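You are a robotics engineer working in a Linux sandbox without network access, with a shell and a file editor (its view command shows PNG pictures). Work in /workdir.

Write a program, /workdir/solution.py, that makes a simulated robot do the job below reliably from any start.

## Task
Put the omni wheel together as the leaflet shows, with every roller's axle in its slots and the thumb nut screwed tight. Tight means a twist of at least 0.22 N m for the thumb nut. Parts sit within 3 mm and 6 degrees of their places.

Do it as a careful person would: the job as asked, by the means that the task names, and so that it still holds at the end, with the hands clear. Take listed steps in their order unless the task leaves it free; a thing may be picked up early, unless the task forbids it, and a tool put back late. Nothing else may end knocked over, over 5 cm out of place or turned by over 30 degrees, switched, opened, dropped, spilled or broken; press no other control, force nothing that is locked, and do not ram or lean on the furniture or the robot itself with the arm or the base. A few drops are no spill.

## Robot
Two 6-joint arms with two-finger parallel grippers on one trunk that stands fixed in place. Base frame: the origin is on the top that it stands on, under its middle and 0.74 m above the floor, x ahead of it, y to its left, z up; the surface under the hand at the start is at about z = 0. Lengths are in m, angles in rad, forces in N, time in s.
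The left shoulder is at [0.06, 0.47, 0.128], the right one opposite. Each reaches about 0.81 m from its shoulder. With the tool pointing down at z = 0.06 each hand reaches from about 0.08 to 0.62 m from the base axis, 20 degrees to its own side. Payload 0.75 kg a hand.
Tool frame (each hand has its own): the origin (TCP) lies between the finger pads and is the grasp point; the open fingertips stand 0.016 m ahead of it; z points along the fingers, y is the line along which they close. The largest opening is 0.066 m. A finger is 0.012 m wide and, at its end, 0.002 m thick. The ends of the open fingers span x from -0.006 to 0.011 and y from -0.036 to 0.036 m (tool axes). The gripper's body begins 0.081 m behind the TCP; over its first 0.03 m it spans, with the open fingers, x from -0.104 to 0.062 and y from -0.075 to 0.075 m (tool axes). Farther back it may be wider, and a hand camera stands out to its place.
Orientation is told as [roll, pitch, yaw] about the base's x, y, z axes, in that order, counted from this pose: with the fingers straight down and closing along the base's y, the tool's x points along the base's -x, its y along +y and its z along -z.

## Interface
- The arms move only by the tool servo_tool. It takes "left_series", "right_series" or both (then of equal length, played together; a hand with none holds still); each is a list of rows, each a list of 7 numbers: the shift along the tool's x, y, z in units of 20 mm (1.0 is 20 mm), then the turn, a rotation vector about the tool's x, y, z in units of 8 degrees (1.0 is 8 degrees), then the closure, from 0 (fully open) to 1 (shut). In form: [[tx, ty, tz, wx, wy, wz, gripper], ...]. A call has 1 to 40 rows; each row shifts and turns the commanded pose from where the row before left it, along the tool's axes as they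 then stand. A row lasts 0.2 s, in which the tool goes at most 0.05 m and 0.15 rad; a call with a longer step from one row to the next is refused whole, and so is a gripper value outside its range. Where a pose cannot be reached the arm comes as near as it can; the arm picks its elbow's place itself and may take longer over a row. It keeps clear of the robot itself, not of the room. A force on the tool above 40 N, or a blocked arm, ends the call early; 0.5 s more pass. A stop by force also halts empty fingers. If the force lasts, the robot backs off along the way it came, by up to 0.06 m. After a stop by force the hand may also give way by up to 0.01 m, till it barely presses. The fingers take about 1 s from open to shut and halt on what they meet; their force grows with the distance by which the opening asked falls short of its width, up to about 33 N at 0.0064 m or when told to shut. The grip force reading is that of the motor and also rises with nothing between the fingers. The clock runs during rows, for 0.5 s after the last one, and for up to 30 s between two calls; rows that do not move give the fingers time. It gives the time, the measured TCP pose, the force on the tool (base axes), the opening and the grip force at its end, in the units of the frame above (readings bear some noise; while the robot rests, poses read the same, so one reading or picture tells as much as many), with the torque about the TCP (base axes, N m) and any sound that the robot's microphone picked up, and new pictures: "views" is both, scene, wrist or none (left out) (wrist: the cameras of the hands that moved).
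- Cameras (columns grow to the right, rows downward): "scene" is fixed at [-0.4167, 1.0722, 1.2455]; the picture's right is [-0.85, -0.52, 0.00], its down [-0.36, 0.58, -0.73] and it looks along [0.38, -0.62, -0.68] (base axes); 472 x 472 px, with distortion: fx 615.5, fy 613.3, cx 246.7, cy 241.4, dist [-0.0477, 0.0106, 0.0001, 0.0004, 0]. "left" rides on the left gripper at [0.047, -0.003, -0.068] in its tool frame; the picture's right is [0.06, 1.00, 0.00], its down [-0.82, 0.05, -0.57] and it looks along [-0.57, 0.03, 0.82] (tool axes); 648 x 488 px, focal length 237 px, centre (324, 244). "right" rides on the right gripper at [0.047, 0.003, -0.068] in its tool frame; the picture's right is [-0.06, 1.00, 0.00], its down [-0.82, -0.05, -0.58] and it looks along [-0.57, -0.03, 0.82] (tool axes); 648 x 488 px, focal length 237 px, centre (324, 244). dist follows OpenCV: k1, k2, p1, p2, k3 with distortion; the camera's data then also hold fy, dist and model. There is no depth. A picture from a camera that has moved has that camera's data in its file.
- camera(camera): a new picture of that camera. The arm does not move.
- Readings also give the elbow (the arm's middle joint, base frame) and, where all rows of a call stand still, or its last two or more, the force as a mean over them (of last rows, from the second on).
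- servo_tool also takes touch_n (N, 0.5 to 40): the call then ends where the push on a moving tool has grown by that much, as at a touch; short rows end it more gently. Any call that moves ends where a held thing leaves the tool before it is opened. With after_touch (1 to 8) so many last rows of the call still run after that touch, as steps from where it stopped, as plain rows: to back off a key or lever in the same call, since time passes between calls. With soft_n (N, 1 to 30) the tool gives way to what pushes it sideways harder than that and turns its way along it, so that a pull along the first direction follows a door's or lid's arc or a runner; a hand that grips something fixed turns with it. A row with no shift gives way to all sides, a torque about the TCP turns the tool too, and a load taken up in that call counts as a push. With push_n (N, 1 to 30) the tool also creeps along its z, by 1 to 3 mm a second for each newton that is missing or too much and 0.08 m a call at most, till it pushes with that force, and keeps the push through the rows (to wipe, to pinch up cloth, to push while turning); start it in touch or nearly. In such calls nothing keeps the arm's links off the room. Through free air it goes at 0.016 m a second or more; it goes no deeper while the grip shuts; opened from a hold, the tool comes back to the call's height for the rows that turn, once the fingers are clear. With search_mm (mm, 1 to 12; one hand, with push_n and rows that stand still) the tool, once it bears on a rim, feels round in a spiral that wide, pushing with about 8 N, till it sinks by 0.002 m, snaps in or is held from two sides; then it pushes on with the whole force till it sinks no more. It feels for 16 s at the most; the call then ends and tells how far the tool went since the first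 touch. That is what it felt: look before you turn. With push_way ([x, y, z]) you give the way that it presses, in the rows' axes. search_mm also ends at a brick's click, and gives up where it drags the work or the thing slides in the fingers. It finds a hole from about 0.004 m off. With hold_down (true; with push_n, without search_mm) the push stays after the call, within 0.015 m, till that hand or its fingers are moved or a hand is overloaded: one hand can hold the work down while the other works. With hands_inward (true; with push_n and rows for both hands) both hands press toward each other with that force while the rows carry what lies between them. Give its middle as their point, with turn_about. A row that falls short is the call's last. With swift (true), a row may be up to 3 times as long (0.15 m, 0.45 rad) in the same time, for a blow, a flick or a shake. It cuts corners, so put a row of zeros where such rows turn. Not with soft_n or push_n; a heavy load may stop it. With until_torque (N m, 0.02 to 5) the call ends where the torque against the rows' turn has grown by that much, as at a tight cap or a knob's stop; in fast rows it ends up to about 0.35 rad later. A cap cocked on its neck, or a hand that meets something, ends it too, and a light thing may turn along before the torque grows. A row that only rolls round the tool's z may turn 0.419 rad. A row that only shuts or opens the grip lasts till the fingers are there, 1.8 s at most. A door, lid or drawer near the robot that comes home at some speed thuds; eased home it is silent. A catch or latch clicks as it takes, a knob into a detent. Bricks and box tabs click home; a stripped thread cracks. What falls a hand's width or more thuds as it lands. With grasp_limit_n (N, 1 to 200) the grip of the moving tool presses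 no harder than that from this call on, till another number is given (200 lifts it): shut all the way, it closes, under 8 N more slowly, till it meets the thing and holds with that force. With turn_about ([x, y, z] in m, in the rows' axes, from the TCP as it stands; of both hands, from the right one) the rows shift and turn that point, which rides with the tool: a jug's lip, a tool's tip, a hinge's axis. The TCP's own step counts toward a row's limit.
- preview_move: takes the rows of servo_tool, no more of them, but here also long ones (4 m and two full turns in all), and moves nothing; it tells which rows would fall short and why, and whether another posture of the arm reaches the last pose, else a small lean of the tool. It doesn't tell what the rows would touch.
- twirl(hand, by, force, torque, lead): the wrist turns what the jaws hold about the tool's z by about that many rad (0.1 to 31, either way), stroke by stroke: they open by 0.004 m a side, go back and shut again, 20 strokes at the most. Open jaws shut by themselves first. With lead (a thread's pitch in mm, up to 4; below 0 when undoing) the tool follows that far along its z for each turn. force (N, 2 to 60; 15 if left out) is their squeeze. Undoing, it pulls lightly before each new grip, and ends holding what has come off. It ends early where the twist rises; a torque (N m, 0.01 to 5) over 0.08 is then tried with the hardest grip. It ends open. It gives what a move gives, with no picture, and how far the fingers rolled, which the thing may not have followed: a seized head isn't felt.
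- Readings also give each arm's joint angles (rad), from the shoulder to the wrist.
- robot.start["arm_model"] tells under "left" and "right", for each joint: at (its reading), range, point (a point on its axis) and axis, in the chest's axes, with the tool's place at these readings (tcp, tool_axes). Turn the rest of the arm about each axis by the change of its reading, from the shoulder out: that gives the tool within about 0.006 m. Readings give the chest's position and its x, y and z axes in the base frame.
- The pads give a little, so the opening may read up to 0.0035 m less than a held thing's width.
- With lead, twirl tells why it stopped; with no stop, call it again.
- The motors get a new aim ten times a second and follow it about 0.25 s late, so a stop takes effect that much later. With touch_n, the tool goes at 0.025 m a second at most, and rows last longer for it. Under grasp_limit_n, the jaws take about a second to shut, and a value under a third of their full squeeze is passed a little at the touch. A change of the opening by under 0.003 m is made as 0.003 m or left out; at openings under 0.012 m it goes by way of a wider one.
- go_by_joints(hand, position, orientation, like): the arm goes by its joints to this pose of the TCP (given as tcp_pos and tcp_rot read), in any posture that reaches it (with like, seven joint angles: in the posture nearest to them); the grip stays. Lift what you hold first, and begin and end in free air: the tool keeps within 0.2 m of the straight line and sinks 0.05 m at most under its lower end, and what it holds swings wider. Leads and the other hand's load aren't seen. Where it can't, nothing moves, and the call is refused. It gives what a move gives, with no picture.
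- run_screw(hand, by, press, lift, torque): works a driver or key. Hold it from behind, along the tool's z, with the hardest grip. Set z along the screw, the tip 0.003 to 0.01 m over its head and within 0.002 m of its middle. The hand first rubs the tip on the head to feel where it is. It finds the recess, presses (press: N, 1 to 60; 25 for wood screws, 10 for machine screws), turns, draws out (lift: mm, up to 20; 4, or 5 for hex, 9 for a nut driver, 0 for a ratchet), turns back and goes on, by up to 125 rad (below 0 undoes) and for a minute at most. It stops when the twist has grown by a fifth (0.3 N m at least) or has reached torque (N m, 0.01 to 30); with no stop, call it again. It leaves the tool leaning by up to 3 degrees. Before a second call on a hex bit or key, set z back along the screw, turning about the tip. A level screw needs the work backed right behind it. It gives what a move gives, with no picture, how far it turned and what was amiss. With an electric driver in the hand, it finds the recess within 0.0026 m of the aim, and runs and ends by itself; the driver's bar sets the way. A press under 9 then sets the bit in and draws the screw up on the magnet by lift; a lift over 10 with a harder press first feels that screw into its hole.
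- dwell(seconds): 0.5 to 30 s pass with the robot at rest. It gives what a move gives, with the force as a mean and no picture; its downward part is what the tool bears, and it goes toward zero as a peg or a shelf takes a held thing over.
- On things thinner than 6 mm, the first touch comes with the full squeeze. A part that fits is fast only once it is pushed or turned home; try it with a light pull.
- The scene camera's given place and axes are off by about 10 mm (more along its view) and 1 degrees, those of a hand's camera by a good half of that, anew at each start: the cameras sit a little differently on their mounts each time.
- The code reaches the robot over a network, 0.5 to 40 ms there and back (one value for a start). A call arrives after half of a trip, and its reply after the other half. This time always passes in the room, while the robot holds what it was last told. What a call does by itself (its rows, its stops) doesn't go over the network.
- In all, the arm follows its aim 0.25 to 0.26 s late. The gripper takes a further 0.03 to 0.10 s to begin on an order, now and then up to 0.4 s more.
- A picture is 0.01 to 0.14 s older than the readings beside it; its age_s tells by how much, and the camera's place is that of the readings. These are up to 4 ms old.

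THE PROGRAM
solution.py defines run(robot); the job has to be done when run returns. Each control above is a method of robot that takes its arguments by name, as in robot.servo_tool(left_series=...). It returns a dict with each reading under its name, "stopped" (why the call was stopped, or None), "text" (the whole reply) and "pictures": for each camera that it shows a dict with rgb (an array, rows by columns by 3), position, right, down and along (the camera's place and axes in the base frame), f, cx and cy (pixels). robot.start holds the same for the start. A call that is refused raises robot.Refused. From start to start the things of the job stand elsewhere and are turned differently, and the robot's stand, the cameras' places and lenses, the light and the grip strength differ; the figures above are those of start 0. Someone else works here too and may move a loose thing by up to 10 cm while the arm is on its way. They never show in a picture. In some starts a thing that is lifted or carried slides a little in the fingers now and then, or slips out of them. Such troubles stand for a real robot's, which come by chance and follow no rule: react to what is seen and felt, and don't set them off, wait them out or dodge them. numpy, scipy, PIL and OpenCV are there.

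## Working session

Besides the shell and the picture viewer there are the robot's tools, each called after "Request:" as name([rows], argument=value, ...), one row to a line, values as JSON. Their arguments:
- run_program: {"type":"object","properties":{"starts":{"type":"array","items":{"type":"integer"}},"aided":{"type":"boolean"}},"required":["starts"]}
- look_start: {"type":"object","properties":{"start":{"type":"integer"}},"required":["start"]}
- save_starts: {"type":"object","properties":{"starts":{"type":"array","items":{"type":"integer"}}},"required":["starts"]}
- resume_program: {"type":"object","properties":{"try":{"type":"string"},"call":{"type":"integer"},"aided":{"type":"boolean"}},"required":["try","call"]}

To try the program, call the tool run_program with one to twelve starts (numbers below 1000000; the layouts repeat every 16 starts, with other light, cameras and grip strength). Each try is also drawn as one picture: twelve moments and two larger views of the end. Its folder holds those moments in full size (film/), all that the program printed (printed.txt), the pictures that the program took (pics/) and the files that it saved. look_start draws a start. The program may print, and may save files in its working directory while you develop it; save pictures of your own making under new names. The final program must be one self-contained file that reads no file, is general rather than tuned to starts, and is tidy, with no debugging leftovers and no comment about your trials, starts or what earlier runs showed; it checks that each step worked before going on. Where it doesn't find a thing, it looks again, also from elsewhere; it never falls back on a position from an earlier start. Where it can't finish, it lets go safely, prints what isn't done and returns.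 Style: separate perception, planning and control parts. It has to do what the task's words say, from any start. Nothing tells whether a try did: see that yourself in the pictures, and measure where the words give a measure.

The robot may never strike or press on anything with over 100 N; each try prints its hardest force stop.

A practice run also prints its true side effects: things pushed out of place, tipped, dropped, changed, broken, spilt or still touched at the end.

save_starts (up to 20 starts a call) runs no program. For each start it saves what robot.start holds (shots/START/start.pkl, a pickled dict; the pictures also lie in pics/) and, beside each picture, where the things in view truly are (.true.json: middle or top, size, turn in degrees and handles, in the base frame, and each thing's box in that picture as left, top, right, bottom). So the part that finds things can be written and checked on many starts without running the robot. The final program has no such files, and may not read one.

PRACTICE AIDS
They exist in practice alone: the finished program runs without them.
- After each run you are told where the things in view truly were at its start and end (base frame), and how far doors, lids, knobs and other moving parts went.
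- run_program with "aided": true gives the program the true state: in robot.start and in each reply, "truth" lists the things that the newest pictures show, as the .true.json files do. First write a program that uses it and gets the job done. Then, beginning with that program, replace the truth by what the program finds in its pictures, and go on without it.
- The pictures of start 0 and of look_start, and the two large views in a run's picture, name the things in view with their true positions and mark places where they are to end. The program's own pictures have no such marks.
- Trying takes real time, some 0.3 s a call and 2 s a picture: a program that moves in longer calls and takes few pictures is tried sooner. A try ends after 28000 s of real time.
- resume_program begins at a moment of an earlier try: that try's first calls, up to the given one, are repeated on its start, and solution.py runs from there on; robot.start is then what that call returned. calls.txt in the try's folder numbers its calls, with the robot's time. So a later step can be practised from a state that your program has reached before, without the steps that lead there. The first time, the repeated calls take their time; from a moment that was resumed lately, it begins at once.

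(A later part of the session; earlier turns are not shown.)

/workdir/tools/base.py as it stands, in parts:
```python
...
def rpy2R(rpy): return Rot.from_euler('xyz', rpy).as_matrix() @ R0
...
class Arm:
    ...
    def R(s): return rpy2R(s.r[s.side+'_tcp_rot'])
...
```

Request:
run_program(starts=[1], aided=true)

```text
start 1: the program ran to its end; ended at 28 s after 19 calls; force stops 3, the hardest at 62 N; side effects: none; picture: runs/003_start1/film.png
truly, at the start (base frame, m): wheel hub middle [0.32, 0.077, 0.042], turned 59.0 degrees; blue hub plate middle [0.337, 0.41, 0.021], turned 142.0 degrees; black hub plate middle [0.253, -0.268, 0.012], turned -87.0 degrees; roller middle [0.262, 0.245, 0.021], turned 3.0 degrees; roller middle [0.32, 0.248, 0.021], turned 3.0 degrees; roller middle [0.378, 0.251, 0.021], turned -177.0 degrees; roller middle [0.436, 0.254, 0.021], turned -177.0 degrees; roller middle [0.152, -0.1, 0.021], turned 2.0 degrees; roller middle [0.21, -0.098, 0.021], turned 2.0 degrees; roller middle [0.268, -0.096, 0.021], turned 2.0 degrees; roller middle [0.327, -0.094, 0.021], turned -178.0 degrees; roller middle [0.385, -0.091, 0.021], turned -178.0 degrees; thumb nut middle [0.461, -0.178, 0.007], turned -178.0 degrees; roller holder middle [0.32, 0.248, 0.011], turned -87.0 degrees; roller holder middle [0.268, -0.096, 0.011], turned -88.0 degrees; wheel leaflet middle [0.607, 0.034, 0.133], turned -91.0 degrees
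truly, at the end (base frame, m): wheel hub middle [0.317, 0.076, 0.042], turned 59.0 degrees; blue hub plate middle [0.337, 0.41, 0.021], turned 142.0 degrees; black hub plate middle [0.238, -0.478, 0.012], turned -106.0 degrees; roller middle [0.262, 0.245, 0.021], turned 3.0 degrees; roller middle [0.32, 0.248, 0.021], turned 3.0 degrees; roller middle [0.378, 0.251, 0.021], turned -177.0 degrees; roller middle [0.165, -0.36, 0.021], turned -15.0 degrees; roller middle [0.221, -0.375, 0.021], turned -15.0 degrees; roller middle [0.277, -0.391, 0.021], turned 164.0 degrees; roller middle [0.333, -0.405, 0.021], turned 164.0 degrees; roller middle [0.389, -0.419, 0.021], turned 165.0 degrees; thumb nut middle [0.461, -0.178, 0.007], turned -178.0 degrees; roller holder middle [0.32, 0.248, 0.011], turned -87.0 degrees; roller holder middle [0.277, -0.391, 0.011], turned -105.0 degrees; wheel leaflet middle [0.607, 0.034, 0.133], turned -91.0 degrees
 0.18, -0.36] w 0.0661 0.1 stop None
leaf right t 12.0 cmd [0.5  0.17 0.27] err mm [ -44.8 -106.7 -107.4] rot err deg [ 0.32 -0.06  0.12] F [-9.0, -21.4, -2.8] T [0.24, -0.26, 0.25] w 0.0661 0.0 stop None
leaf right t 13.3 cmd [0.46 0.17 0.17] err mm [ -45.1 -107.6 -125.4] rot err deg [-1.19  0.73 -0.21] F [8.5, 26.2, -2.6] T [-0.24, 0.12, -0.31] w 0.0661 0.0 stop None
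up right t 15.4 cmd [0.35  0.077 0.25 ] err mm [ -43.6 -103.4 -122.3] rot err deg [-0.69  0.11  0.23] F [10.7, 21.3, 1.1] T [0.33, -0.27, -0.04] w 0.0661 0.0 stop None
hub right t 16.9 cmd [0.38  0.077 0.13 ] err mm [ -46.3 -102.5  -99.6] rot err deg [ 1.09 -0.4   0.29] F [2.3, 4.6, 6.5] T [-0.4, 0.14, -0.04] w 0.0657 0.1 stop None
hub right t 17.9 cmd [0.33  0.077 0.12 ] err mm [ -27.3 -106.7 -103.3] rot err deg [ 1.03 -1.38 -0.39] F [18.5, 17.0, 8.2] T [-0.36, 0.21, -0.08] w 0.0657 0.0 stop None
hub right t 19.2 cmd [0.28  0.077 0.1  ] err mm [  -0.5 -106.8  -81.5] rot err deg [ 2.87 -4.54  1.72] F [-5.6, -9.1, -1.4] T [0.24, -0.22, 0.06] w 0.0657 0.0 stop stopped in row 2 (right hand): the force on the tool passed its limit at 40 N (the readings are from after the stop); the commanded pose is now the measured one
 right t 20.9 cmd [ 0.28  -0.096  0.1  ] err mm [  7.2 -92.3 -79.8] rot err deg [ 4.88 -5.32  1.71] F [6.9, 18.9, 11.4] T [-0.88, 0.3, -0.1] w 0.0638 0.1 stop None
roller right t 21.8 cmd [ 0.28  -0.096  0.07 ] err mm [  7.7 -91.5 -49.6] rot err deg [ 5.66 -5.68  1.25] F [1.4, 1.6, 3.7] T [-0.43, 0.28, -0.07] w 0.0657 0.1 stop stopped in row 1 (right hand): the force on the tool passed its limit at 62 N (the readings are from after the stop); the commanded pose is now the measured one
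black right t 23.7 cmd [ 0.28  -0.268  0.07 ] err mm [ 20.3 -47.8 -46.8] rot err deg [ 8.91 -9.1   2.02] F [-10.8, -6.0, 0.2] T [0.21, -0.39, -0.05] w 0.0661 0.1 stop stopped in row 6 (right hand): the force on the tool passed its limit at 43 N (the readings are from after the stop); the commanded pose is now the measured one
nut right t 25.6 cmd [ 0.46 -0.2   0.06] err mm [ 13.7 -40.7 -10.3] rot err deg [ 8.8  -8.46  2.14] F [-14.6, -6.2, -0.4] T [0.23, -0.27, -0.05] w 0.0661 0.0 stop None
blue left t 27.4 cmd [0.37 0.41 0.09] err mm [ 1.8 -1.4  2.7] rot err deg [-0.11 -0.17  0.11] F [0.7, -1.6, 5.7] T [0.03, 0.33, 0.08] w 0.0661 0.0 stop None
blue left t 28.5 cmd [0.31 0.41 0.08] err mm [ 2.3  0.4 -5.6] rot err deg [0.29 1.32 0.11] F [12.5, -2.4, -1.2] T [0.07, 0.38, -0.01] w 0.0661 0.0 stop None
```

```bash
cd /workdir; ls runs/003_start1 runs/003_start1/pics; head -c 6500 runs/003_start1/printed.txt; cat runs/003_start1/calls.txt; python3 -c "
import pickle
L=pickle.load(open('runs/003_start1/log.pkl','rb'))
for l in L[1:9]: print(l['tag'], l['r']['text'][:300].replace('\n',' | '),'...', l['r']['text'][-400:].replace('\n',' | '))
"
```

```text
runs/003_start1:
calls.txt
film
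film.png
log.pkl
pics
printed.txt
solution.py

runs/003_start1/pics:
000_left.json
000_left.png
000_right.json
000_right.png
000_scene.json
000_scene.png
002_right.json
002_right.png
003_right.json
003_right.png
005_right.json
005_right.png
006_right.json
006_right.png
007_right.json
007_right.png
008_right.json
008_right.png
010_right.json
010_right.png
011_right.json
011_right.png
013_right.json
013_right.png
015_right.json
015_right.png
016_right.json
016_right.png
018_right.json
018_right.png
019_right.json
019_right.png
021_right.json
021_right.png
022_left.json
022_left.png
023_left.json
023_left.png
dict_keys(['stopped', 'text', 'time_s', 'left_tcp_pos', 'left_tcp_rot', 'left_ft_force', 'left_ft_torque', 'left_gripper_width', 'left_finger_force', 'left_joint angles', 'left_elbow', 'right_tcp_pos', 'right_tcp_rot', 'right_ft_force', 'right_ft_torque', 'right_gripper_width', 'right_finger_force', 'right_joint angles', 'right_elbow', 'chest position', 'chest axes', 'truth', 'pictures', 'arm_model'])
[{"name": "wheel hub", "centre": [0.32, 0.077, 0.042], "size": [0.125, 0.128, 0.084], "yaw": 59.0, "tilt": 0, "foot_top_z": [0.0, 0.084]}, {"name": "blue hub plate", "centre": [0.337, 0.41, 0.021], "size": [0.128, 0.128, 0.041], "yaw": 142.0, "tilt": 0, "foot_top_z": [0.0, 0.041]}, {"name": "black hub plate", "centre": [0.253, -0.268, 0.012], "size": [0.125, 0.128, 0.024], "yaw": -87.0, "tilt": 0, "foot_top_z": [0.0, 0.024]}, {"name": "roller", "centre": [0.262, 0.245, 0.021], "size": [0.028, 0.028, 0.049], "yaw": 3.0, "tilt": 90, "foot_top_z": [0.005, 0.037]}, {"name": "roller", "centre": [0.32, 0.248, 0.021], "size": [0.028, 0.028, 0.049], "yaw": 3.0, "tilt": 90, "foot_top_z": [0.005, 0.037]}, {"name": "roller", "centre": [0.378, 0.251, 0.021], "size": [0.028, 0.028, 0.049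], "yaw": -177.0, "tilt": 90, "foot_top_z": [0.005, 0.037]}, {"name": "roller", "centre": [0.436, 0.254, 0.021], "size": [0.028, 0.028, 0.049], "yaw": -177.0, "tilt": 90, "foot_top_z": [0.005, 0.037]}, {"name": "roller", "centre": [0.152, -0.1, 0.021], "size": [0.028, 0.028, 0.049], "yaw": 2.0, "tilt": 90, "foot_top_z": [0.005, 0.037]}, {"name": "roller", "centre": [0.21, -0.098, 0.021], "size": [0.028, 0.028, 0.049], "yaw": 2.0, "tilt": 90, "foot_top_z": [0.005, 0.037]}, {"name": "roller", "centre": [0.268, -0.096, 0.021], "size": [0.028, 0.028, 0.049], "yaw": 2.0, "tilt": 90, "foot_top_z": [0.005, 0.037]}, {"name": "roller", "centre": [0.327, -0.094, 0.021], "size": [0.028, 0.028, 0.049], "yaw": -178.0, 
park left t 1.6 cmd [0.3  0.38 0.22] err mm [ 3.3 -1.8 -1.8] rot err deg [ 0.11  0.4  -0.  ] F [10.7, -5.2, 3.5] T [-0.04, 0.05, 0.02] w 0.0661 0.1 stop None
time_s: 1.6
left_tcp_pos: [0.3033, 0.3782, 0.2182]
left_tcp_rot: [0.002, 0.007, 0.0]
left_ft_force: [10.7, -5.2, 3.5]
left_ft_torque: [-0.04, 0.05, 0.02]
left_gripper_width: 0.0661
left_finger_force: 0.1
left_joint angles: [0.36, -0.321, 0.0, 1.936, 0.002, 1.534, 0.36]
left_elbow: [0.0241, 0.4829, 0.4322]
right_tcp_pos: [0.2822, -0.0664, 0.2491]
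right_tcp_rot: [-0.011, 0.009, 0.0]
right_ft_force: [2.2, 4.4, 2.8]
right_ft_torque: [-0.19, -0.01, -0.05]
right_gripper_width: 0.0661
right_finger_force: 0.0
right_joint angles: [1.066, 0.398, 0.0, 0.946, 0.003, 1.812, 1.066]
right_elbow: [0.143, -0.3199, 0.3809]
left joints allow a turn about the tool's z of: [3.316, -2.618]
chest position: [0.0, 0.0002, 0.1278]
chest axes: [[1.0, 0.0, 0.0], [0.0, 1.0, 0.0], [0.0, 0.0, 1.0]]
dict_keys(['stopped', 'text', 'time_s', 'left_tcp_pos', 'left_tcp_rot', 'left_ft_force', 'left_ft_torque', 'left_gripper_width', 'left_finger_force', 'left_joint angles', 'left_elbow', 'right_tcp_pos', 'right_tcp_rot', 'right_ft_force', 'right_ft_torque', 'right_gripper_width', 'right_finger_force', 'right_joint angles', 'right_elbow', "left joints allow a turn about the tool's z of", 'chest position', 'chest axes', 'truth', 'pictures'])
leaf right t 3.7 cmd [ 0.5  -0.12  0.27] err mm [-0.2  2.8 -8.6] rot err deg [-0.44  1.37 -0.13] F [10.7, 14.8, 6.0] T [-0.16, 0.32, -0.2] w 0.0661 0.1 stop None
leaf right t 5.0 cmd [ 0.46 -0.12  0.17] err mm [ 2.2  0.2 -8.6] rot err deg [-0.61  1.09 -0.59] F [9.9, 14.7, 0.7] T [-0.22, 0.13, -0.36] w 0.0661 0.0 stop None
leaf right t 6.5 cmd [ 0.5  -0.02  0.27] err mm [-0.2 -3.6  2.9] rot err deg [ 0.14  0.06 -0.05] F [-13.9, -23.4, -11.0] T [0.08, -0.25, 0.12] w 0.0661 0.0 stop None
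leaf right t 7.9 cmd [ 0.46 -0.02  0.17] err mm [  1.4   0.2 -16.7] rot err deg [-1.53  1.24 -0.49] F [12.9, 23.5, 0.4] T [-0.18, 0.16, -0.31] w 0.0661 0.1 stop None
leaf right t 9.2 cmd [0.5  0.08 0.27] err mm [-19.9 -51.2 -45.9] rot err deg [ 0.18 -0.06 -0.06] F [-5.8, -12.5, -1.9] T [0.21, -0.32, 0.22] w 0.0661 0.0 stop None
leaf right t 10.6 cmd [0.46 0.08 0.17] err mm [-19.6 -50.7 -68.4] rot err deg [-1.67  1.01 -0.45] F [12.7, 27.5, -1.5] T [-0.22, 0.18, -0.36] w 0.0661 0.1 stop None
leaf right t 12.0 cmd [0.5  0.17 0.27] err mm [ -44.8 -106.7 -107.4] rot err deg [ 0.32 -0.06  0.12] F [-9.0, -21.4, -2.8] T [0.24, -0.26, 0.25] w 0.0661 0.0 stop None
leaf right t 13.3 cmd [0.46 0.17 0.17] err mm [ -45.1 -107.6 -125.4] rot err deg [-1.19  0.73 -0.21] F [8.5, 26.2, -2.6] T [-0.24, 0.12, -0.31] w 0.0661 0.0 stop None
up right t 15.4 cmd [0.35  0.077 0.25 ] err mm [ -43.6 -103.4 -122.3] rot err deg [-0.69  0.11  0.23] F [10.7, 21.3, 1.1] T [0.33, -0.27, -0.04] w 0.0661 0.0 stop None
hub right t 16.9 cmd [0.38  0.077 0.13 ] err mm [ -46.3 -102.5  -99.6] rot err deg [ 1.09 -0.4   0.29] F [2.3, 4.6, 6.5] T [-0.4, 0.14, -0.04] w 0.0657 0.1 stop None
hub right t 17.9 cmd [0.33  0.077 0.12 ] err mm [ -27.3 -106.7 -103.3] rot err deg [ 1.03 -1.38 -0.39] F [18.5, 17.0, 8.2] T [-0.36, 0.21, -0.08] w 0.0657 0.0 stop None
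hub right t 19.2 cmd [0.28  0.077 0.1  ] err mm [  -0.5 -106.8  -81.5] rot err deg [ 2.87 -4.54  1.72] F [-5.6, -9.1, -1.4] T [0.24, -0.22, 0.06] w 0.0657 0.0 stop stopped in row 2 (right hand): the force on the tool passed its limit at 40 N (the readings are from after the stop); the commanded pose is now the measured one
 right t 20.9 cmd [ 0.28  -0.096  0.1  ] err mm [  7.2 -92.3 -79.8] rot err deg [ 4.88 -5.32  1.71] F [6.9, 18.9, 11.4] T [-0.88, 0.3, -0.1] w 0.0638 0.1 stop None
roller right t 21.8 cmd [ 0.28  -0.096  0.07 ] err mm [  7.7 -91.5 -49.6] rot err deg [ 5.66 -5.68  1.25] F [1.4, 1.6, 3.7] T [-0.43, 0.28, -0.07] w 0.0657 0.1 stop stopped in row 1 (right hand): the force on the tool passed its limit at 62 N (the readings are from after the stop); the commanded pose is now the measured one
black right t 23.7 cmd [ 0.28  -0.268  0.07 ] err mm [ 20.3 -47.8 -46.8] rot err deg [ 8.91 -9.1   2.02] F [-10.8, -6.0, 0.2] T [0.21, -0.39, -0.05] w 0.0661 0.1 stop stopped in row 6 (right hand): the force on the tool passed its limit at 43 N (the readings are from after the stop); the commanded pose is now the measured one
nut right t 25.6 cmd [ 0.46 -0.2   0.06] err mm [ 13.7 -40.7 -10.3] rot err deg [ 8.8  -8.46  2.14] F [-14.6, -6.2, -0.4] T [0.23, -0.27, -0.05] w 0.0661 0.0 stop None
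blue left t 27.4 cmd [0.37 0.41 0.09] err mm [ 1.8 -1.4  2.7] rot err deg [-0.11 1 1.6 s servo_tool
2 3.7 s servo_tool
3 5.0 s servo_tool
4 6.5 s servo_tool
5 7.9 s servo_tool
6 9.2 s servo_tool
7 10.6 s servo_tool
8 12.0 s servo_tool
9 13.3 s servo_tool
10 15.4 s servo_tool
11 16.9 s servo_tool
12 17.9 s servo_tool
13 19.2 s servo_tool
14 20.9 s servo_tool
15 21.8 s servo_tool
16 23.7 s servo_tool
17 25.6 s servo_tool
18 27.4 s servo_tool
19 28.5 s servo_tool
leaf time_s: 3.7 | left_tcp_pos: [0.3018, 0.3789, 0.2178] | left_tcp_rot: [0.002, 0.009, 0.0] | left_ft_force: [10.3, -3.9, 3.7] | left_ft_torque: [0.05, 0.31, 0.0] | left_gripper_width: 0.0661 | left_finger_force: 0.0 | left_joint angles: [0.36, -0.326, 0.0, 1.943, 0.0, 1.534, 0.36] | left_elbow: [0.023, 0.484, 0.431] |  ... 007] | right_ft_force: [10.7, 14.8, 6.0] | right_ft_torque: [-0.16, 0.32, -0.2] | right_gripper_width: 0.0661 | right_finger_force: 0.1 | right_joint angles: [0.89, 0.337, 0.0, 1.241, -0.756, 1.068, 1.094] | right_elbow: [0.1579, -0.3491, 0.3908] | right joints allow a turn about the tool's z of: [1.92, -4.014] | chest position: [0.0, 0.0002, 0.1278] | chest axes: [[1.0, 0.0, 0.0], [0.0, 1.0, 0.0], [0.0, 0.0, 1.0]]
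leaf time_s: 5.0 | left_tcp_pos: [0.3017, 0.379, 0.2177] | left_tcp_rot: [0.002, 0.009, 0.0] | left_ft_force: [9.2, -4.9, 4.0] | left_ft_torque: [0.05, 0.25, -0.03] | left_gripper_width: 0.0661 | left_finger_force: 0.1 | left_joint angles: [0.36, -0.326, 0.0, 1.944, 0.0, 1.534, 0.36] | left_elbow: [0.023, 0.484, 0.431] |  ... 003] | right_ft_force: [9.9, 14.7, 0.7] | right_ft_torque: [-0.22, 0.13, -0.36] | right_gripper_width: 0.0661 | right_finger_force: 0.0 | right_joint angles: [0.958, 0.319, 0.0, 1.611, -0.962, 0.892, 1.475] | right_elbow: [0.1471, -0.347, 0.394] | right joints allow a turn about the tool's z of: [1.571, -4.538] | chest position: [0.0, 0.0002, 0.1278] | chest axes: [[1.0, 0.0, 0.0], [0.0, 1.0, 0.0], [0.0, 0.0, 1.0]]
leaf time_s: 6.5 | left_tcp_pos: [0.3016, 0.3792, 0.2177] | left_tcp_rot: [0.003, 0.007, 0.0] | left_ft_force: [8.7, -4.2, 2.3] | left_ft_torque: [0.02, 0.25, -0.01] | left_gripper_width: 0.0661 | left_finger_force: 0.0 | left_joint angles: [0.36, -0.328, 0.0, 1.944, 0.0, 1.534, 0.36] | left_elbow: [0.022, 0.484, 0.431] ... ] | right_ft_force: [-13.9, -23.4, -11.0] | right_ft_torque: [0.08, -0.25, 0.12] | right_gripper_width: 0.0661 | right_finger_force: 0.0 | right_joint angles: [1.005, 0.7, 0.0, 0.606, -0.749, 1.325, 0.998] | right_elbow: [0.1879, -0.2679, 0.3191] | right joints allow a turn about the tool's z of: [1.92, -4.014] | chest position: [0.0, 0.0002, 0.1278] | chest axes: [[1.0, 0.0, 0.0], [0.0, 1.0, 0.0], [0.0, 0.0, 1.0]]
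leaf time_s: 7.9 | left_tcp_pos: [0.3015, 0.3793, 0.2176] | left_tcp_rot: [0.003, 0.007, 0.0] | left_ft_force: [8.6, -4.8, 2.8] | left_ft_torque: [-0.02, 0.21, 0.0] | left_gripper_width: 0.0661 | left_finger_force: 0.1 | left_joint angles: [0.36, -0.328, 0.0, 1.944, 0.0, 1.532, 0.36] | left_elbow: [0.022, 0.484, 0.431] |  ... 024] | right_ft_force: [12.9, 23.5, 0.4] | right_ft_torque: [-0.18, 0.16, -0.31] | right_gripper_width: 0.0661 | right_finger_force: 0.1 | right_joint angles: [1.072, 0.621, 0.0, 1.14, -0.885, 1.089, 1.377] | right_elbow: [0.167, -0.2741, 0.337] | right joints allow a turn about the tool's z of: [1.571, -4.363] | chest position: [0.0, 0.0002, 0.1278] | chest axes: [[1.0, 0.0, 0.0], [0.0, 1.0, 0.0], [0.0, 0.0, 1.0]]
leaf time_s: 9.2 | left_tcp_pos: [0.3014, 0.3794, 0.2176] | left_tcp_rot: [0.002, 0.007, 0.0] | left_ft_force: [7.6, -4.0, 2.4] | left_ft_torque: [0.01, 0.23, -0.02] | left_gripper_width: 0.0661 | left_finger_force: 0.2 | left_joint angles: [0.36, -0.328, 0.0, 1.946, 0.0, 1.532, 0.36] | left_elbow: [0.022, 0.484, 0.431] ... .0 | right_joint angles: [1.086, 0.969, 0.0, 0.265, -0.773, 1.429, 1.005] | right_elbow: [0.1909, -0.222, 0.249] | right hand out of reach, approached as far as the arm can: row 3 (row 3: the arm is stretched; short by 0.015 m and 0.0 rad) | right joints allow a turn about the tool's z of: [2.094, -4.014] | chest position: [0.0, 0.0002, 0.1278] | chest axes: [[1.0, 0.0, 0.0], [0.0, 1.0, 0.0], [0.0, 0.0, 1.0]]
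leaf time_s: 10.6 | left_tcp_pos: [0.3014, 0.3794, 0.2177] | left_tcp_rot: [0.002, 0.007, 0.0] | left_ft_force: [8.0, -4.4, 2.8] | left_ft_torque: [0.02, 0.17, 0.05] | left_gripper_width: 0.0661 | left_finger_force: 0.2 | left_joint angles: [0.36, -0.33, 0.0, 1.946, 0.0, 1.532, 0.36] | left_elbow: [0.022, 0.484, 0.431] |  ...  | right_ft_force: [12.7, 27.5, -1.5] | right_ft_torque: [-0.22, 0.18, -0.36] | right_gripper_width: 0.0661 | right_finger_force: 0.1 | right_joint angles: [1.148, 0.813, 0.0, 0.967, -0.902, 1.136, 1.447] | right_elbow: [0.1659, -0.2339, 0.2909] | right joints allow a turn about the tool's z of: [1.571, -4.363] | chest position: [0.0, 0.0002, 0.1278] | chest axes: [[1.0, 0.0, 0.0], [0.0, 1.0, 0.0], [0.0, 0.0, 1.0]]
leaf time_s: 12.0 | left_tcp_pos: [0.301, 0.3795, 0.2177] | left_tcp_rot: [0.002, 0.007, 0.002] | left_ft_force: [7.4, -3.0, 2.0] | left_ft_torque: [0.0, 0.19, 0.01] | left_gripper_width: 0.0661 | left_finger_force: 0.1 | left_joint angles: [0.358, -0.33, 0.0, 1.946, 0.0, 1.532, 0.36] | left_elbow: [0.022, 0.484, 0.431] ... e: 0.0 | right_joint angles: [1.15, 1.04, 0.0, 0.335, -0.815, 1.37, 1.152] | right_elbow: [0.178, -0.2061, 0.2283] | right hand out of reach, approached as far as the arm can: row 3 (row 3: the arm is stretched; short by 0.03 m and 0.0 rad) | right joints allow a turn about the tool's z of: [1.92, -4.189] | chest position: [0.0, 0.0002, 0.1278] | chest axes: [[1.0, 0.0, 0.0], [0.0, 1.0, 0.0], [0.0, 0.0, 1.0]]
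leaf time_s: 13.3 | left_tcp_pos: [0.301, 0.3796, 0.2177] | left_tcp_rot: [0.002, 0.007, 0.002] | left_ft_force: [8.1, -3.7, 1.8] | left_ft_torque: [0.0, 0.2, -0.03] | left_gripper_width: 0.0661 | left_finger_force: 0.0 | left_joint angles: [0.358, -0.33, 0.0, 1.946, 0.0, 1.532, 0.36] | left_elbow: [0.022, 0.484, 0.431] ... 22] | right_ft_force: [8.5, 26.2, -2.6] | right_ft_torque: [-0.24, 0.12, -0.31] | right_gripper_width: 0.0661 | right_finger_force: 0.0 | right_joint angles: [1.213, 0.974, 0.0, 0.853, -0.93, 1.15, 1.538] | right_elbow: [0.1589, -0.2059, 0.2469] | right joints allow a turn about the tool's z of: [1.396, -4.538] | chest position: [0.0, 0.0002, 0.1278] | chest axes: [[1.0, 0.0, 0.0], [0.0, 1.0, 0.0], [0.0, 0.0, 1.0]]
```

View /workdir/runs/003_start1/film.png

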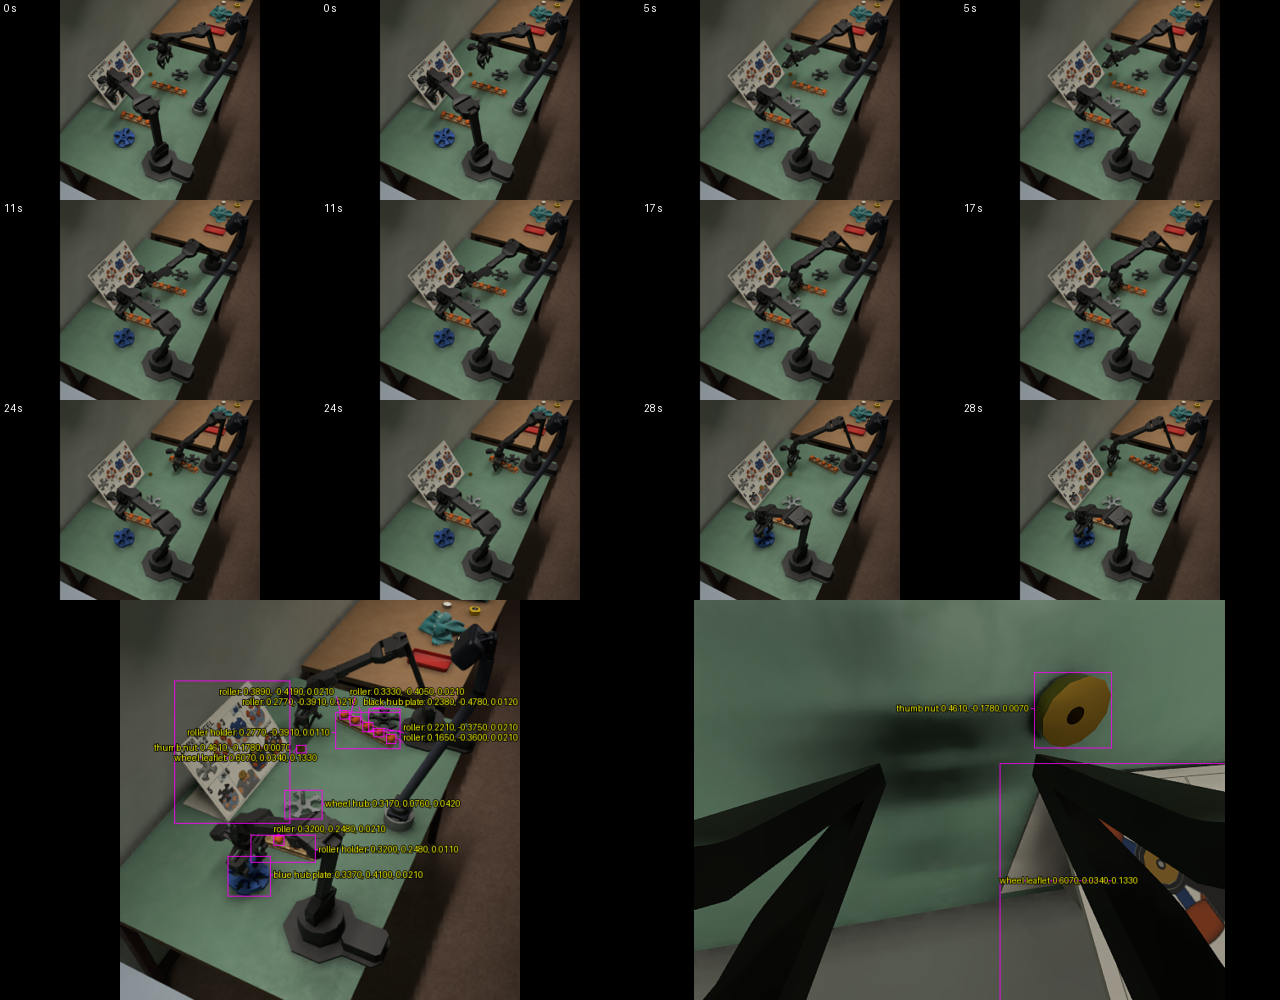

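```bash
cd /workdir; cat > tools/mont.py <<'EOF'
import sys
from PIL import Image, ImageDraw
def mont(files, out, cols=2, rot=False, scale=1.0, crop=None, label=True):
    ims=[]
    for f in files:
        im = Image.open(f).convert('RGB') if isinstance(f,str) else Image.fromarray(f)
        if crop: im=im.crop(crop)
        if rot: im=im.rotate(180)
        if scale!=1: im=im.resize((int(im.width*scale),int(im.height*scale)),Image.LANCZOS)
        if label and isinstance(f,str): ImageDraw.Draw(im).text((3,3),f.split('/')[-1],fill=(255,255,0))
        ims.append(im)
    w=max(i.width for i in ims); h=max(i.height for i in ims)
    M=Image.new('RGB',(w*cols,h*((len(ims)+cols-1)//cols)))
    for i,im in enumerate(ims): M.paste(im,(w*(i%cols),h*(i//cols)))
    M.save(out)
EOF
python3 -c "
import sys; sys.path.insert(0,'tools')
from mont import mont
d='runs/003_start1/pics/'
mont([d+f'{i:03d}_right.png' for i in (5,7,10,11)],'view/a.png',2,True,1.4)
mont([d+'022_left.png',d+'023_left.png',d+'013_right.png',d+'015_right.png'],'view/b.png',2,True,1.4)
"
```

```text
(no output)
```

View /workdir/view/a.png

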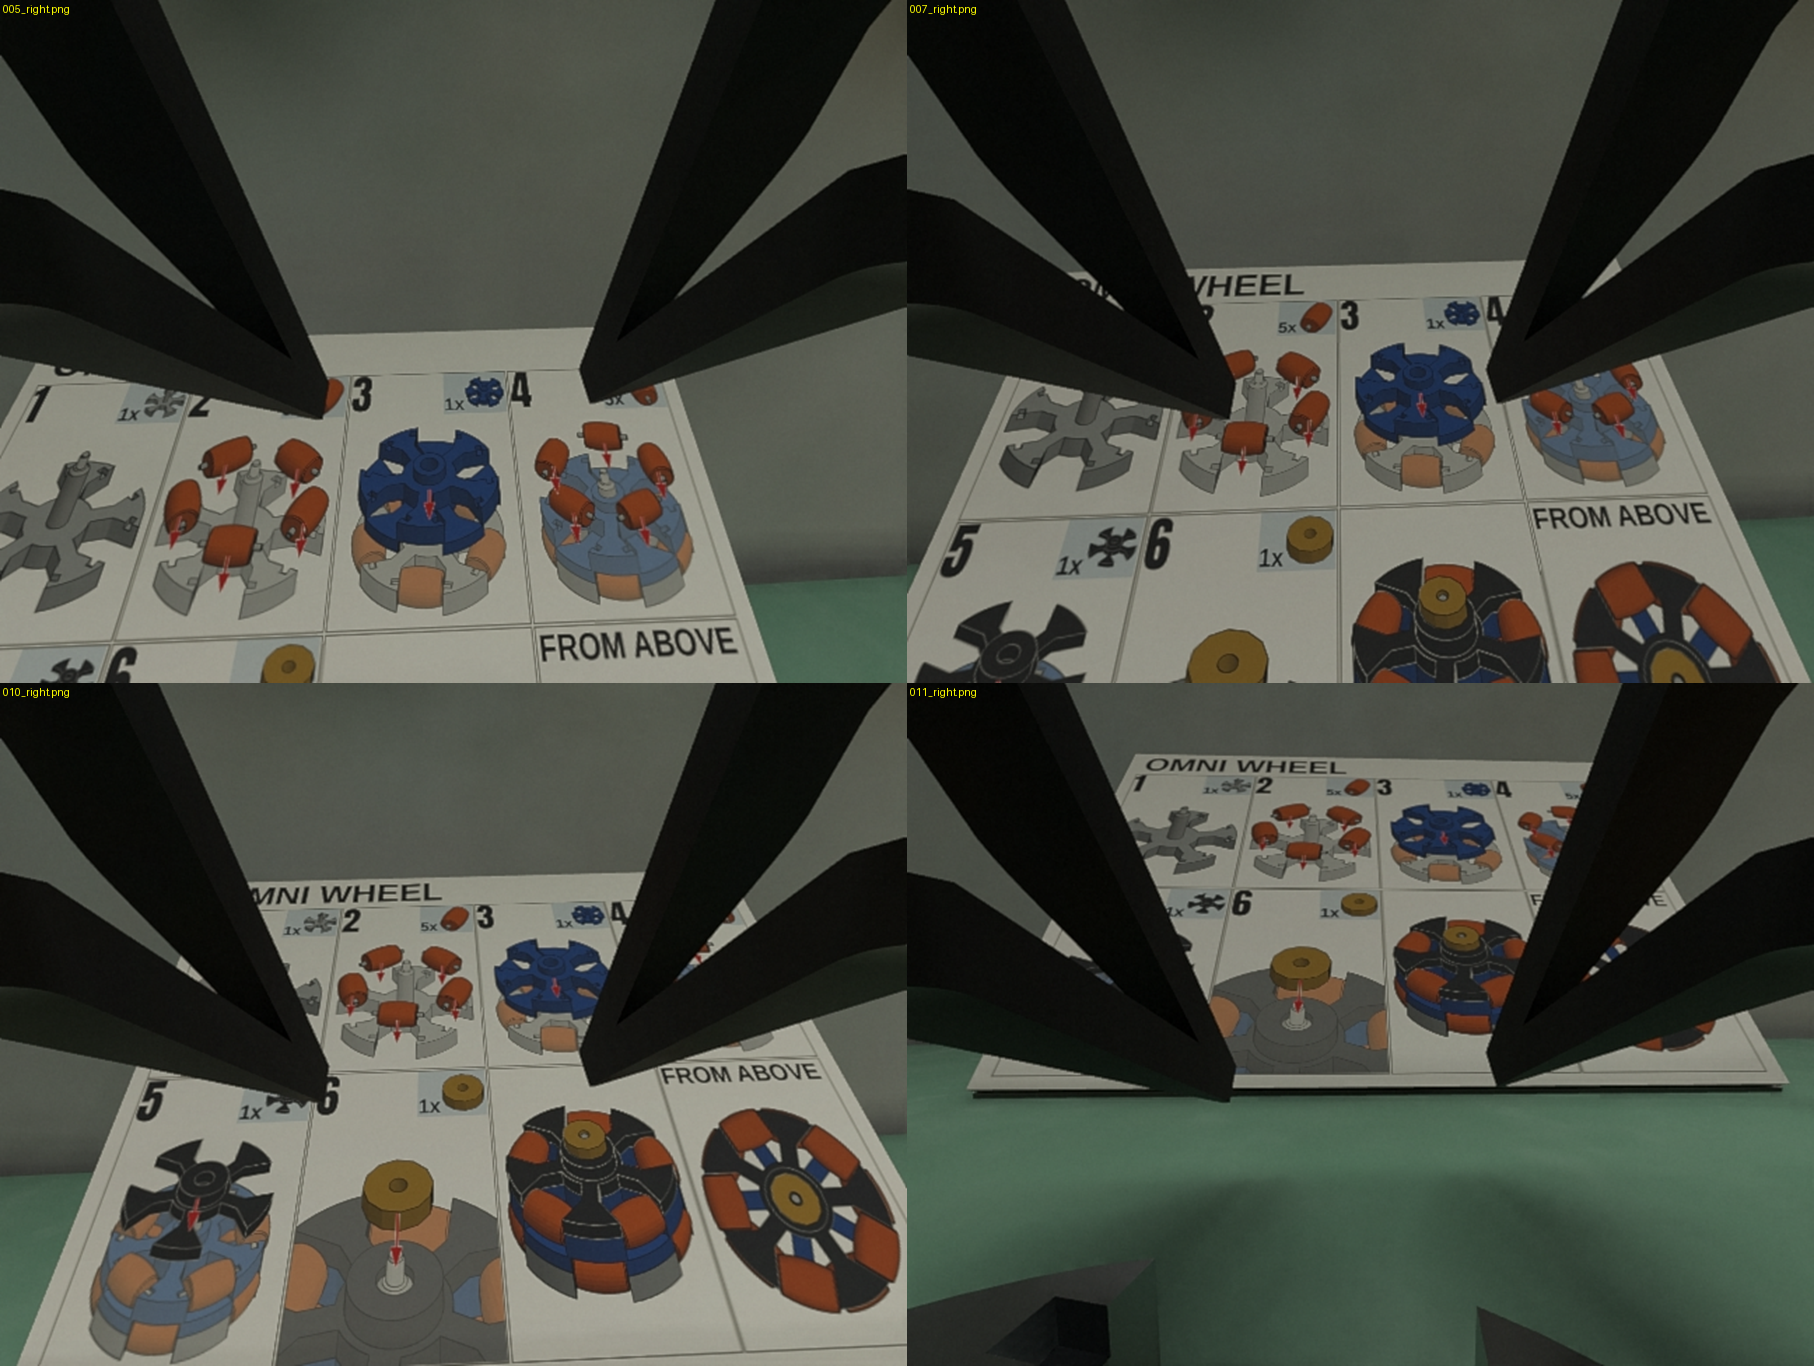

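View /workdir/view/b.png

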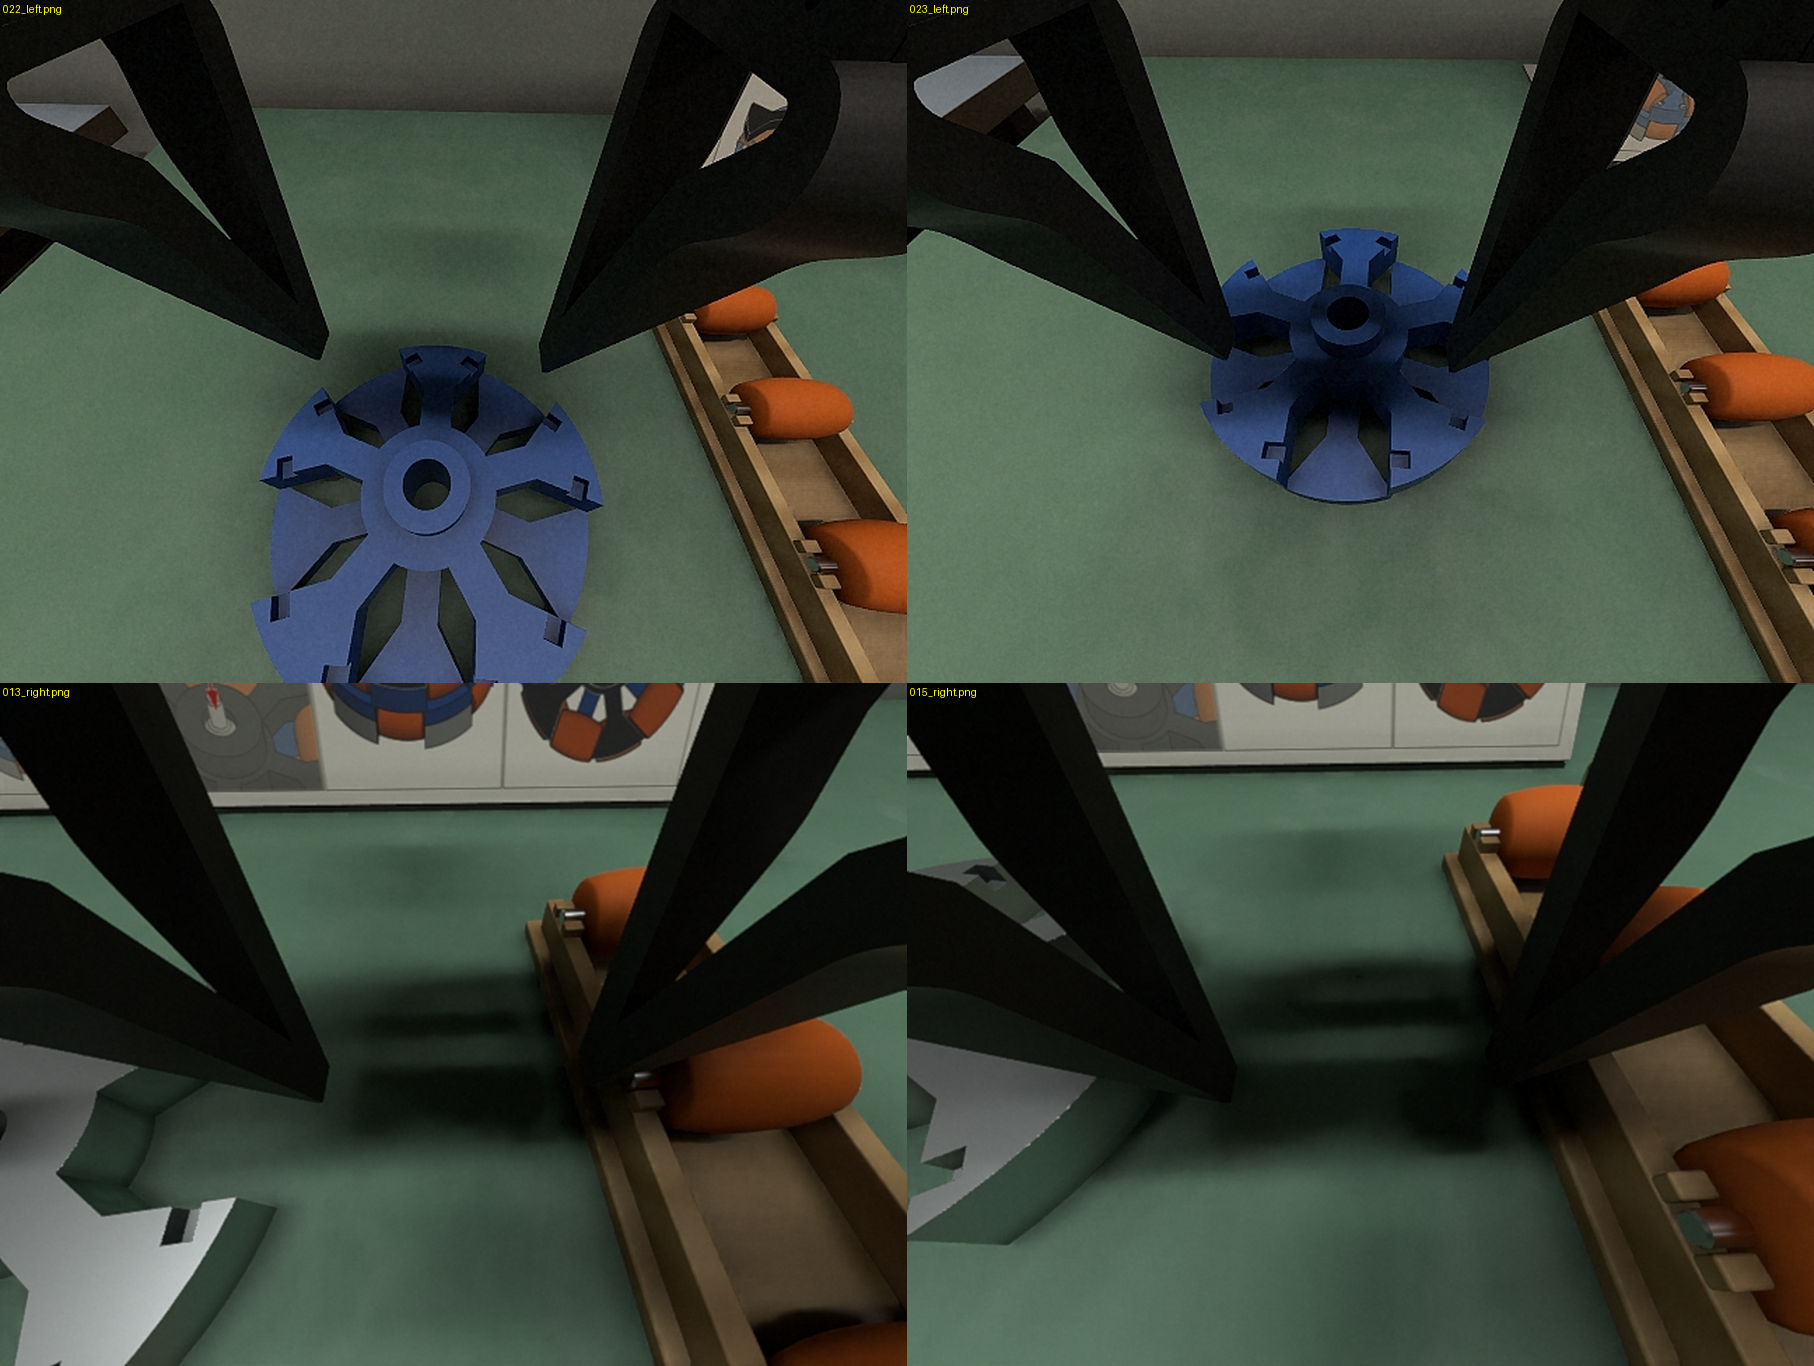

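```bash
cd /workdir; python3 -c "
import pickle, numpy as np, sys
sys.path.insert(0,'tools')
from base import *
np.set_printoptions(precision=4,suppress=True,linewidth=200)
for s in range(16):
    S=pickle.load(open(f'shots/{s}/start.pkl','rb'))
    for c in ('left','right'):
        p=S['pictures'][c]; R=rpy2R(S[c+'_tcp_rot']); t=np.array(S[c+'_tcp_pos'])
        print(s,c,p['rgb'].shape[:2],p['f'],p['cx'],p['cy'],p.get('dist'),R.T@(p['position']-t),R.T@p['along'],R.T@p['right'], S['arm_model'][c]['point'][1], 'tcp',t, S['chest position'])
"; python3 -c "
import sys; sys.path.insert(0,'/workdir/tools')
from mont import mont
mont([f'/workdir/shots/{s}/pics/000_{c}.png' for s in range(2,10) for c in ('left','right')],'/workdir/view/a.png',4,True,0.75)
"
```

```text
0 left (488, 648) 237.1 324.0 244.0 None [ 0.0471 -0.0027 -0.0688] [-0.5757  0.0349  0.817 ] [ 0.0589  0.9983 -0.0012] [0.06, 0.47, 0.0] tcp [0.375  0.1866 0.2177] [0.0001, -0.0001, 0.128]
0 right (488, 648) 237.1 324.0 244.0 None [ 0.0456  0.0028 -0.0676] [-0.5753 -0.0324  0.8174] [-0.0601  0.9982 -0.0028] [0.06, -0.47, 0.0] tcp [ 0.3154 -0.1613  0.2729] [0.0001, -0.0001, 0.128]
1 left (488, 648) 237.1 324.0 244.0 None [ 0.0468 -0.0025 -0.0689] [-0.5734  0.0367  0.8184] [ 0.0623  0.9981 -0.0012] [0.06, 0.47, 0.0] tcp [0.4157 0.2945 0.2191] [0.0, 0.0002, 0.1278]
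1 right (488, 648) 237.1 324.0 244.0 None [ 0.0482  0.004  -0.0673] [-0.5742 -0.0332  0.8181] [-0.0581  0.9984 -0.0002] [0.06, -0.47, 0.0] tcp [ 0.2823 -0.0665  0.2492] [0.0, 0.0002, 0.1278]
2 left (488, 648) 237.1 324.0 244.0 None [ 0.0472 -0.0031 -0.0691] [-0.5724  0.0336  0.8194] [0.0603 0.9981 0.0012] [0.06, 0.47, 0.0] tcp [0.3632 0.3041 0.2529] [-0.0001, -0.0, 0.128]
2 right (488, 648) 237.1 324.0 244.0 None [ 0.0462  0.002  -0.0677] [-0.5721 -0.0358  0.8193] [-0.0603  0.9982  0.0014] [0.06, -0.47, 0.0] tcp [ 0.2871 -0.0437  0.2485] [-0.0001, -0.0, 0.128]
3 left (488, 648) 237.1 324.0 244.0 None [ 0.0466 -0.0029 -0.069 ] [-0.5723  0.0346  0.8193] [ 0.0595  0.9982 -0.0005] [0.06, 0.47, 0.0] tcp [0.2981 0.1923 0.2712] [0.0001, -0.0001, 0.128]
3 right (488, 648) 237.1 324.0 244.0 None [ 0.0461  0.004  -0.0674] [-0.5737 -0.0349  0.8184] [-0.0599  0.9981  0.0005] [0.06, -0.47, 0.0] tcp [ 0.3468 -0.0737  0.2165] [0.0001, -0.0001, 0.128]
4 left (488, 648) 237.1 324.0 244.0 None [ 0.0471 -0.0026 -0.0689] [-0.5742  0.0364  0.8179] [ 0.0608  0.9982 -0.0017] [0.06, 0.47, 0.0] tcp [0.3133 0.1663 0.2657] [-0.0001, 0.0001, 0.1281]
4 right (488, 648) 237.1 324.0 244.0 None [ 0.0475  0.0038 -0.0676] [-0.5752 -0.0321  0.8174] [-0.0597  0.9982 -0.0029] [0.06, -0.47, 0.0] tcp [ 0.329  -0.1311  0.2188] [-0.0001, 0.0001, 0.1281]
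5 left (488, 648) 237.1 324.0 244.0 None [ 0.0468 -0.0026 -0.0686] [-0.5741  0.0343  0.8182] [ 0.0591  0.9982 -0.0003] [0.06, 0.47, 0.0] tcp [0.2966 0.1944 0.2678] [-0.0001, -0.0, 0.128]
5 right (488, 648) 237.1 324.0 244.0 None [ 0.0473  0.0041 -0.0679] [-0.5744 -0.0335  0.8179] [-0.0593  0.9982 -0.0008] [0.06, -0.47, 0.0] tcp [ 0.3392 -0.1028  0.2172] [-0.0001, -0.0, 0.128]
6 left (488, 648) 237.1 324.0 244.0 None [ 0.0468 -0.0033 -0.0687] [-0.5725  0.0354  0.8192] [ 0.0607  0.9982 -0.0008] [0.06, 0.47, 0.0] tcp [0.4172 0.3751 0.2409] [-0.0001, 0.0, 0.1279]
6 right (488, 648) 237.1 324.0 244.0 None [ 0.0457  0.0036 -0.0674] [-0.573  -0.0333  0.8189] [-0.0591  0.9982 -0.0008] [0.06, -0.47, 0.0] tcp [ 0.2894 -0.018   0.2364] [-0.0001, 0.0, 0.1279]
7 left (488, 648) 237.1 324.0 244.0 None [ 0.0471 -0.0034 -0.0687] [-0.5744  0.037   0.8178] [ 0.0624  0.998  -0.0013] [0.06, 0.47, 0.0] tcp [0.3437 0.2393 0.247 ] [0.0, -0.0002, 0.128]
7 right (488, 648) 237.1 324.0 244.0 None [ 0.0462  0.0019 -0.0677] [-0.574  -0.0325  0.8182] [-0.0571  0.9983 -0.0004] [0.06, -0.47, 0.0] tcp [ 0.3536 -0.0282  0.2187] [0.0, -0.0002, 0.128]
8 left (488, 648) 237.1 324.0 244.0 None [ 0.0465 -0.0026 -0.0688] [-0.5751  0.0335  0.8174] [0.06   0.9982 0.0014] [0.06, 0.47, 0.0] tcp [0.3746 0.1854 0.2183] [-0.0, 0.0001, 0.128]
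8 right (488, 648) 237.1 324.0 244.0 None [ 0.0474  0.0038 -0.0675] [-0.5757 -0.0343  0.8169] [-0.0598  0.9982 -0.0002] [0.06, -0.47, 0.0] tcp [ 0.3246 -0.1422  0.2187] [-0.0, 0.0001, 0.128]
9 left (488, 648) 237.1 324.0 244.0 None [ 0.0468 -0.0029 -0.0685] [-0.5743  0.0361  0.8179] [ 0.0602  0.9982 -0.0017] [0.06, 0.47, 0.0] tcp [0.3214 0.2674 0.2809] [0.0001, -0.0, 0.1281]
9 right (488, 648) 237.1 324.0 244.0 None [ 0.0469  0.004  -0.068 ] [-0.5737 -0.0354  0.8182] [-0.0605  0.9982  0.0008] [0.06, -0.47, 0.0] tcp [ 0.2898 -0.0076  0.216 ] [0.0001, -0.0, 0.1281]
10 left (488, 648) 237.1 324.0 244.0 None [ 0.0473 -0.0032 -0.0687] [-0.5758  0.0341  0.8168] [ 0.059   0.9983 -0.0001] [0.06, 0.47, 0.0] tcp [0.3509 0.0508 0.2168] [-0.0, 0.0001, 0.1281]
10 right (488, 648) 237.1 324.0 244.0 None [ 0.0463  0.0022 -0.0674] [-0.5758 -0.0353  0.8168] [-0.06    0.9982  0.001 ] [0.06, -0.47, 0.0] tcp [ 0.3929 -0.3023  0.2539] [-0.0, 0.0001, 0.1281]
11 left (488, 648) 237.1 324.0 244.0 None [ 0.0468 -0.0026 -0.0689] [-0.5749  0.0335  0.8175] [0.0593 0.9982 0.0007] [0.06, 0.47, 0.0] tcp [0.3249 0.141  0.2185] [-0.0001, -0.0, 0.1281]
11 right (488, 648) 237.1 324.0 244.0 None [ 0.0481  0.0031 -0.0675] [-0.5749 -0.0345  0.8175] [-0.0597  0.9983  0.0001] [0.06, -0.47, 0.0] tcp [ 0.337  -0.1096  0.2176] [-0.0001, -0.0, 0.1281]
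12 left (488, 648) 237.1 324.0 244.0 None [ 0.0465 -0.0028 -0.0692] [-0.5732  0.0339  0.8187] [ 0.0583  0.9982 -0.0005] [0.06, 0.47, 0.0] tcp [0.3756 0.1842 0.2177] [-0.0002, -0.0, 0.1282]
12 right (488, 648) 237.1 324.0 244.0 None [ 0.0461  0.0042 -0.0676] [-0.5729 -0.0341  0.819 ] [-0.0598  0.9982 -0.0003] [0.06, -0.47, 0.0] tcp [ 0.3211 -0.1492  0.2755] [-0.0002, -0.0, 0.1282]
13 left (488, 648) 237.1 324.0 244.0 None [ 0.0474 -0.0024 -0.0688] [-0.5751  0.0348  0.8173] [ 0.06    0.9981 -0.0003] [0.06, 0.47, 0.0] tcp [0.3401 0.0995 0.2387] [-0.0001, 0.0, 0.1281]
13 right (488, 648) 237.1 324.0 244.0 None [ 0.0485  0.0023 -0.0673] [-0.5744 -0.0349  0.8178] [-0.0611  0.9981 -0.0003] [0.06, -0.47, 0.0] tcp [ 0.3186 -0.1558  0.2395] [-0.0001, 0.0, 0.1281]
14 left (488, 648) 237.1 324.0 244.0 None [ 0.0472 -0.0025 -0.0689] [-0.5727  0.0364  0.8189] [ 0.0602  0.9982 -0.0024] [0.06, 0.47, 0.0] tcp [0.3301 0.1296 0.2179] [-0.0001, 0.0, 0.1279]
14 right (488, 648) 237.1 324.0 244.0 None [ 0.048   0.0033 -0.0675] [-0.5726 -0.0325  0.8192] [-0.0584  0.9983 -0.0011] [0.06, -0.47, 0.0] tcp [ 0.3123 -0.168   0.2908] [-0.0001, 0.0, 0.1279]
15 left (488, 648) 237.1 324.0 244.0 None [ 0.0469 -0.0024 -0.0689] [-0.5745  0.034   0.8179] [ 0.0591  0.9982 -0.0001] [0.06, 0.47, 0.0] tcp [0.3419 0.0944 0.2177] [0.0001, -0.0001, 0.128]
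15 right (488, 648) 237.1 324.0 244.0 None [ 0.0491  0.0042 -0.0664] [-0.5743 -0.0356  0.8179] [-0.0609  0.9982  0.0007] [0.06, -0.47, 0.0] tcp [ 0.3266 -0.1379  0.2671] [0.0001, -0.0001, 0.128]
```

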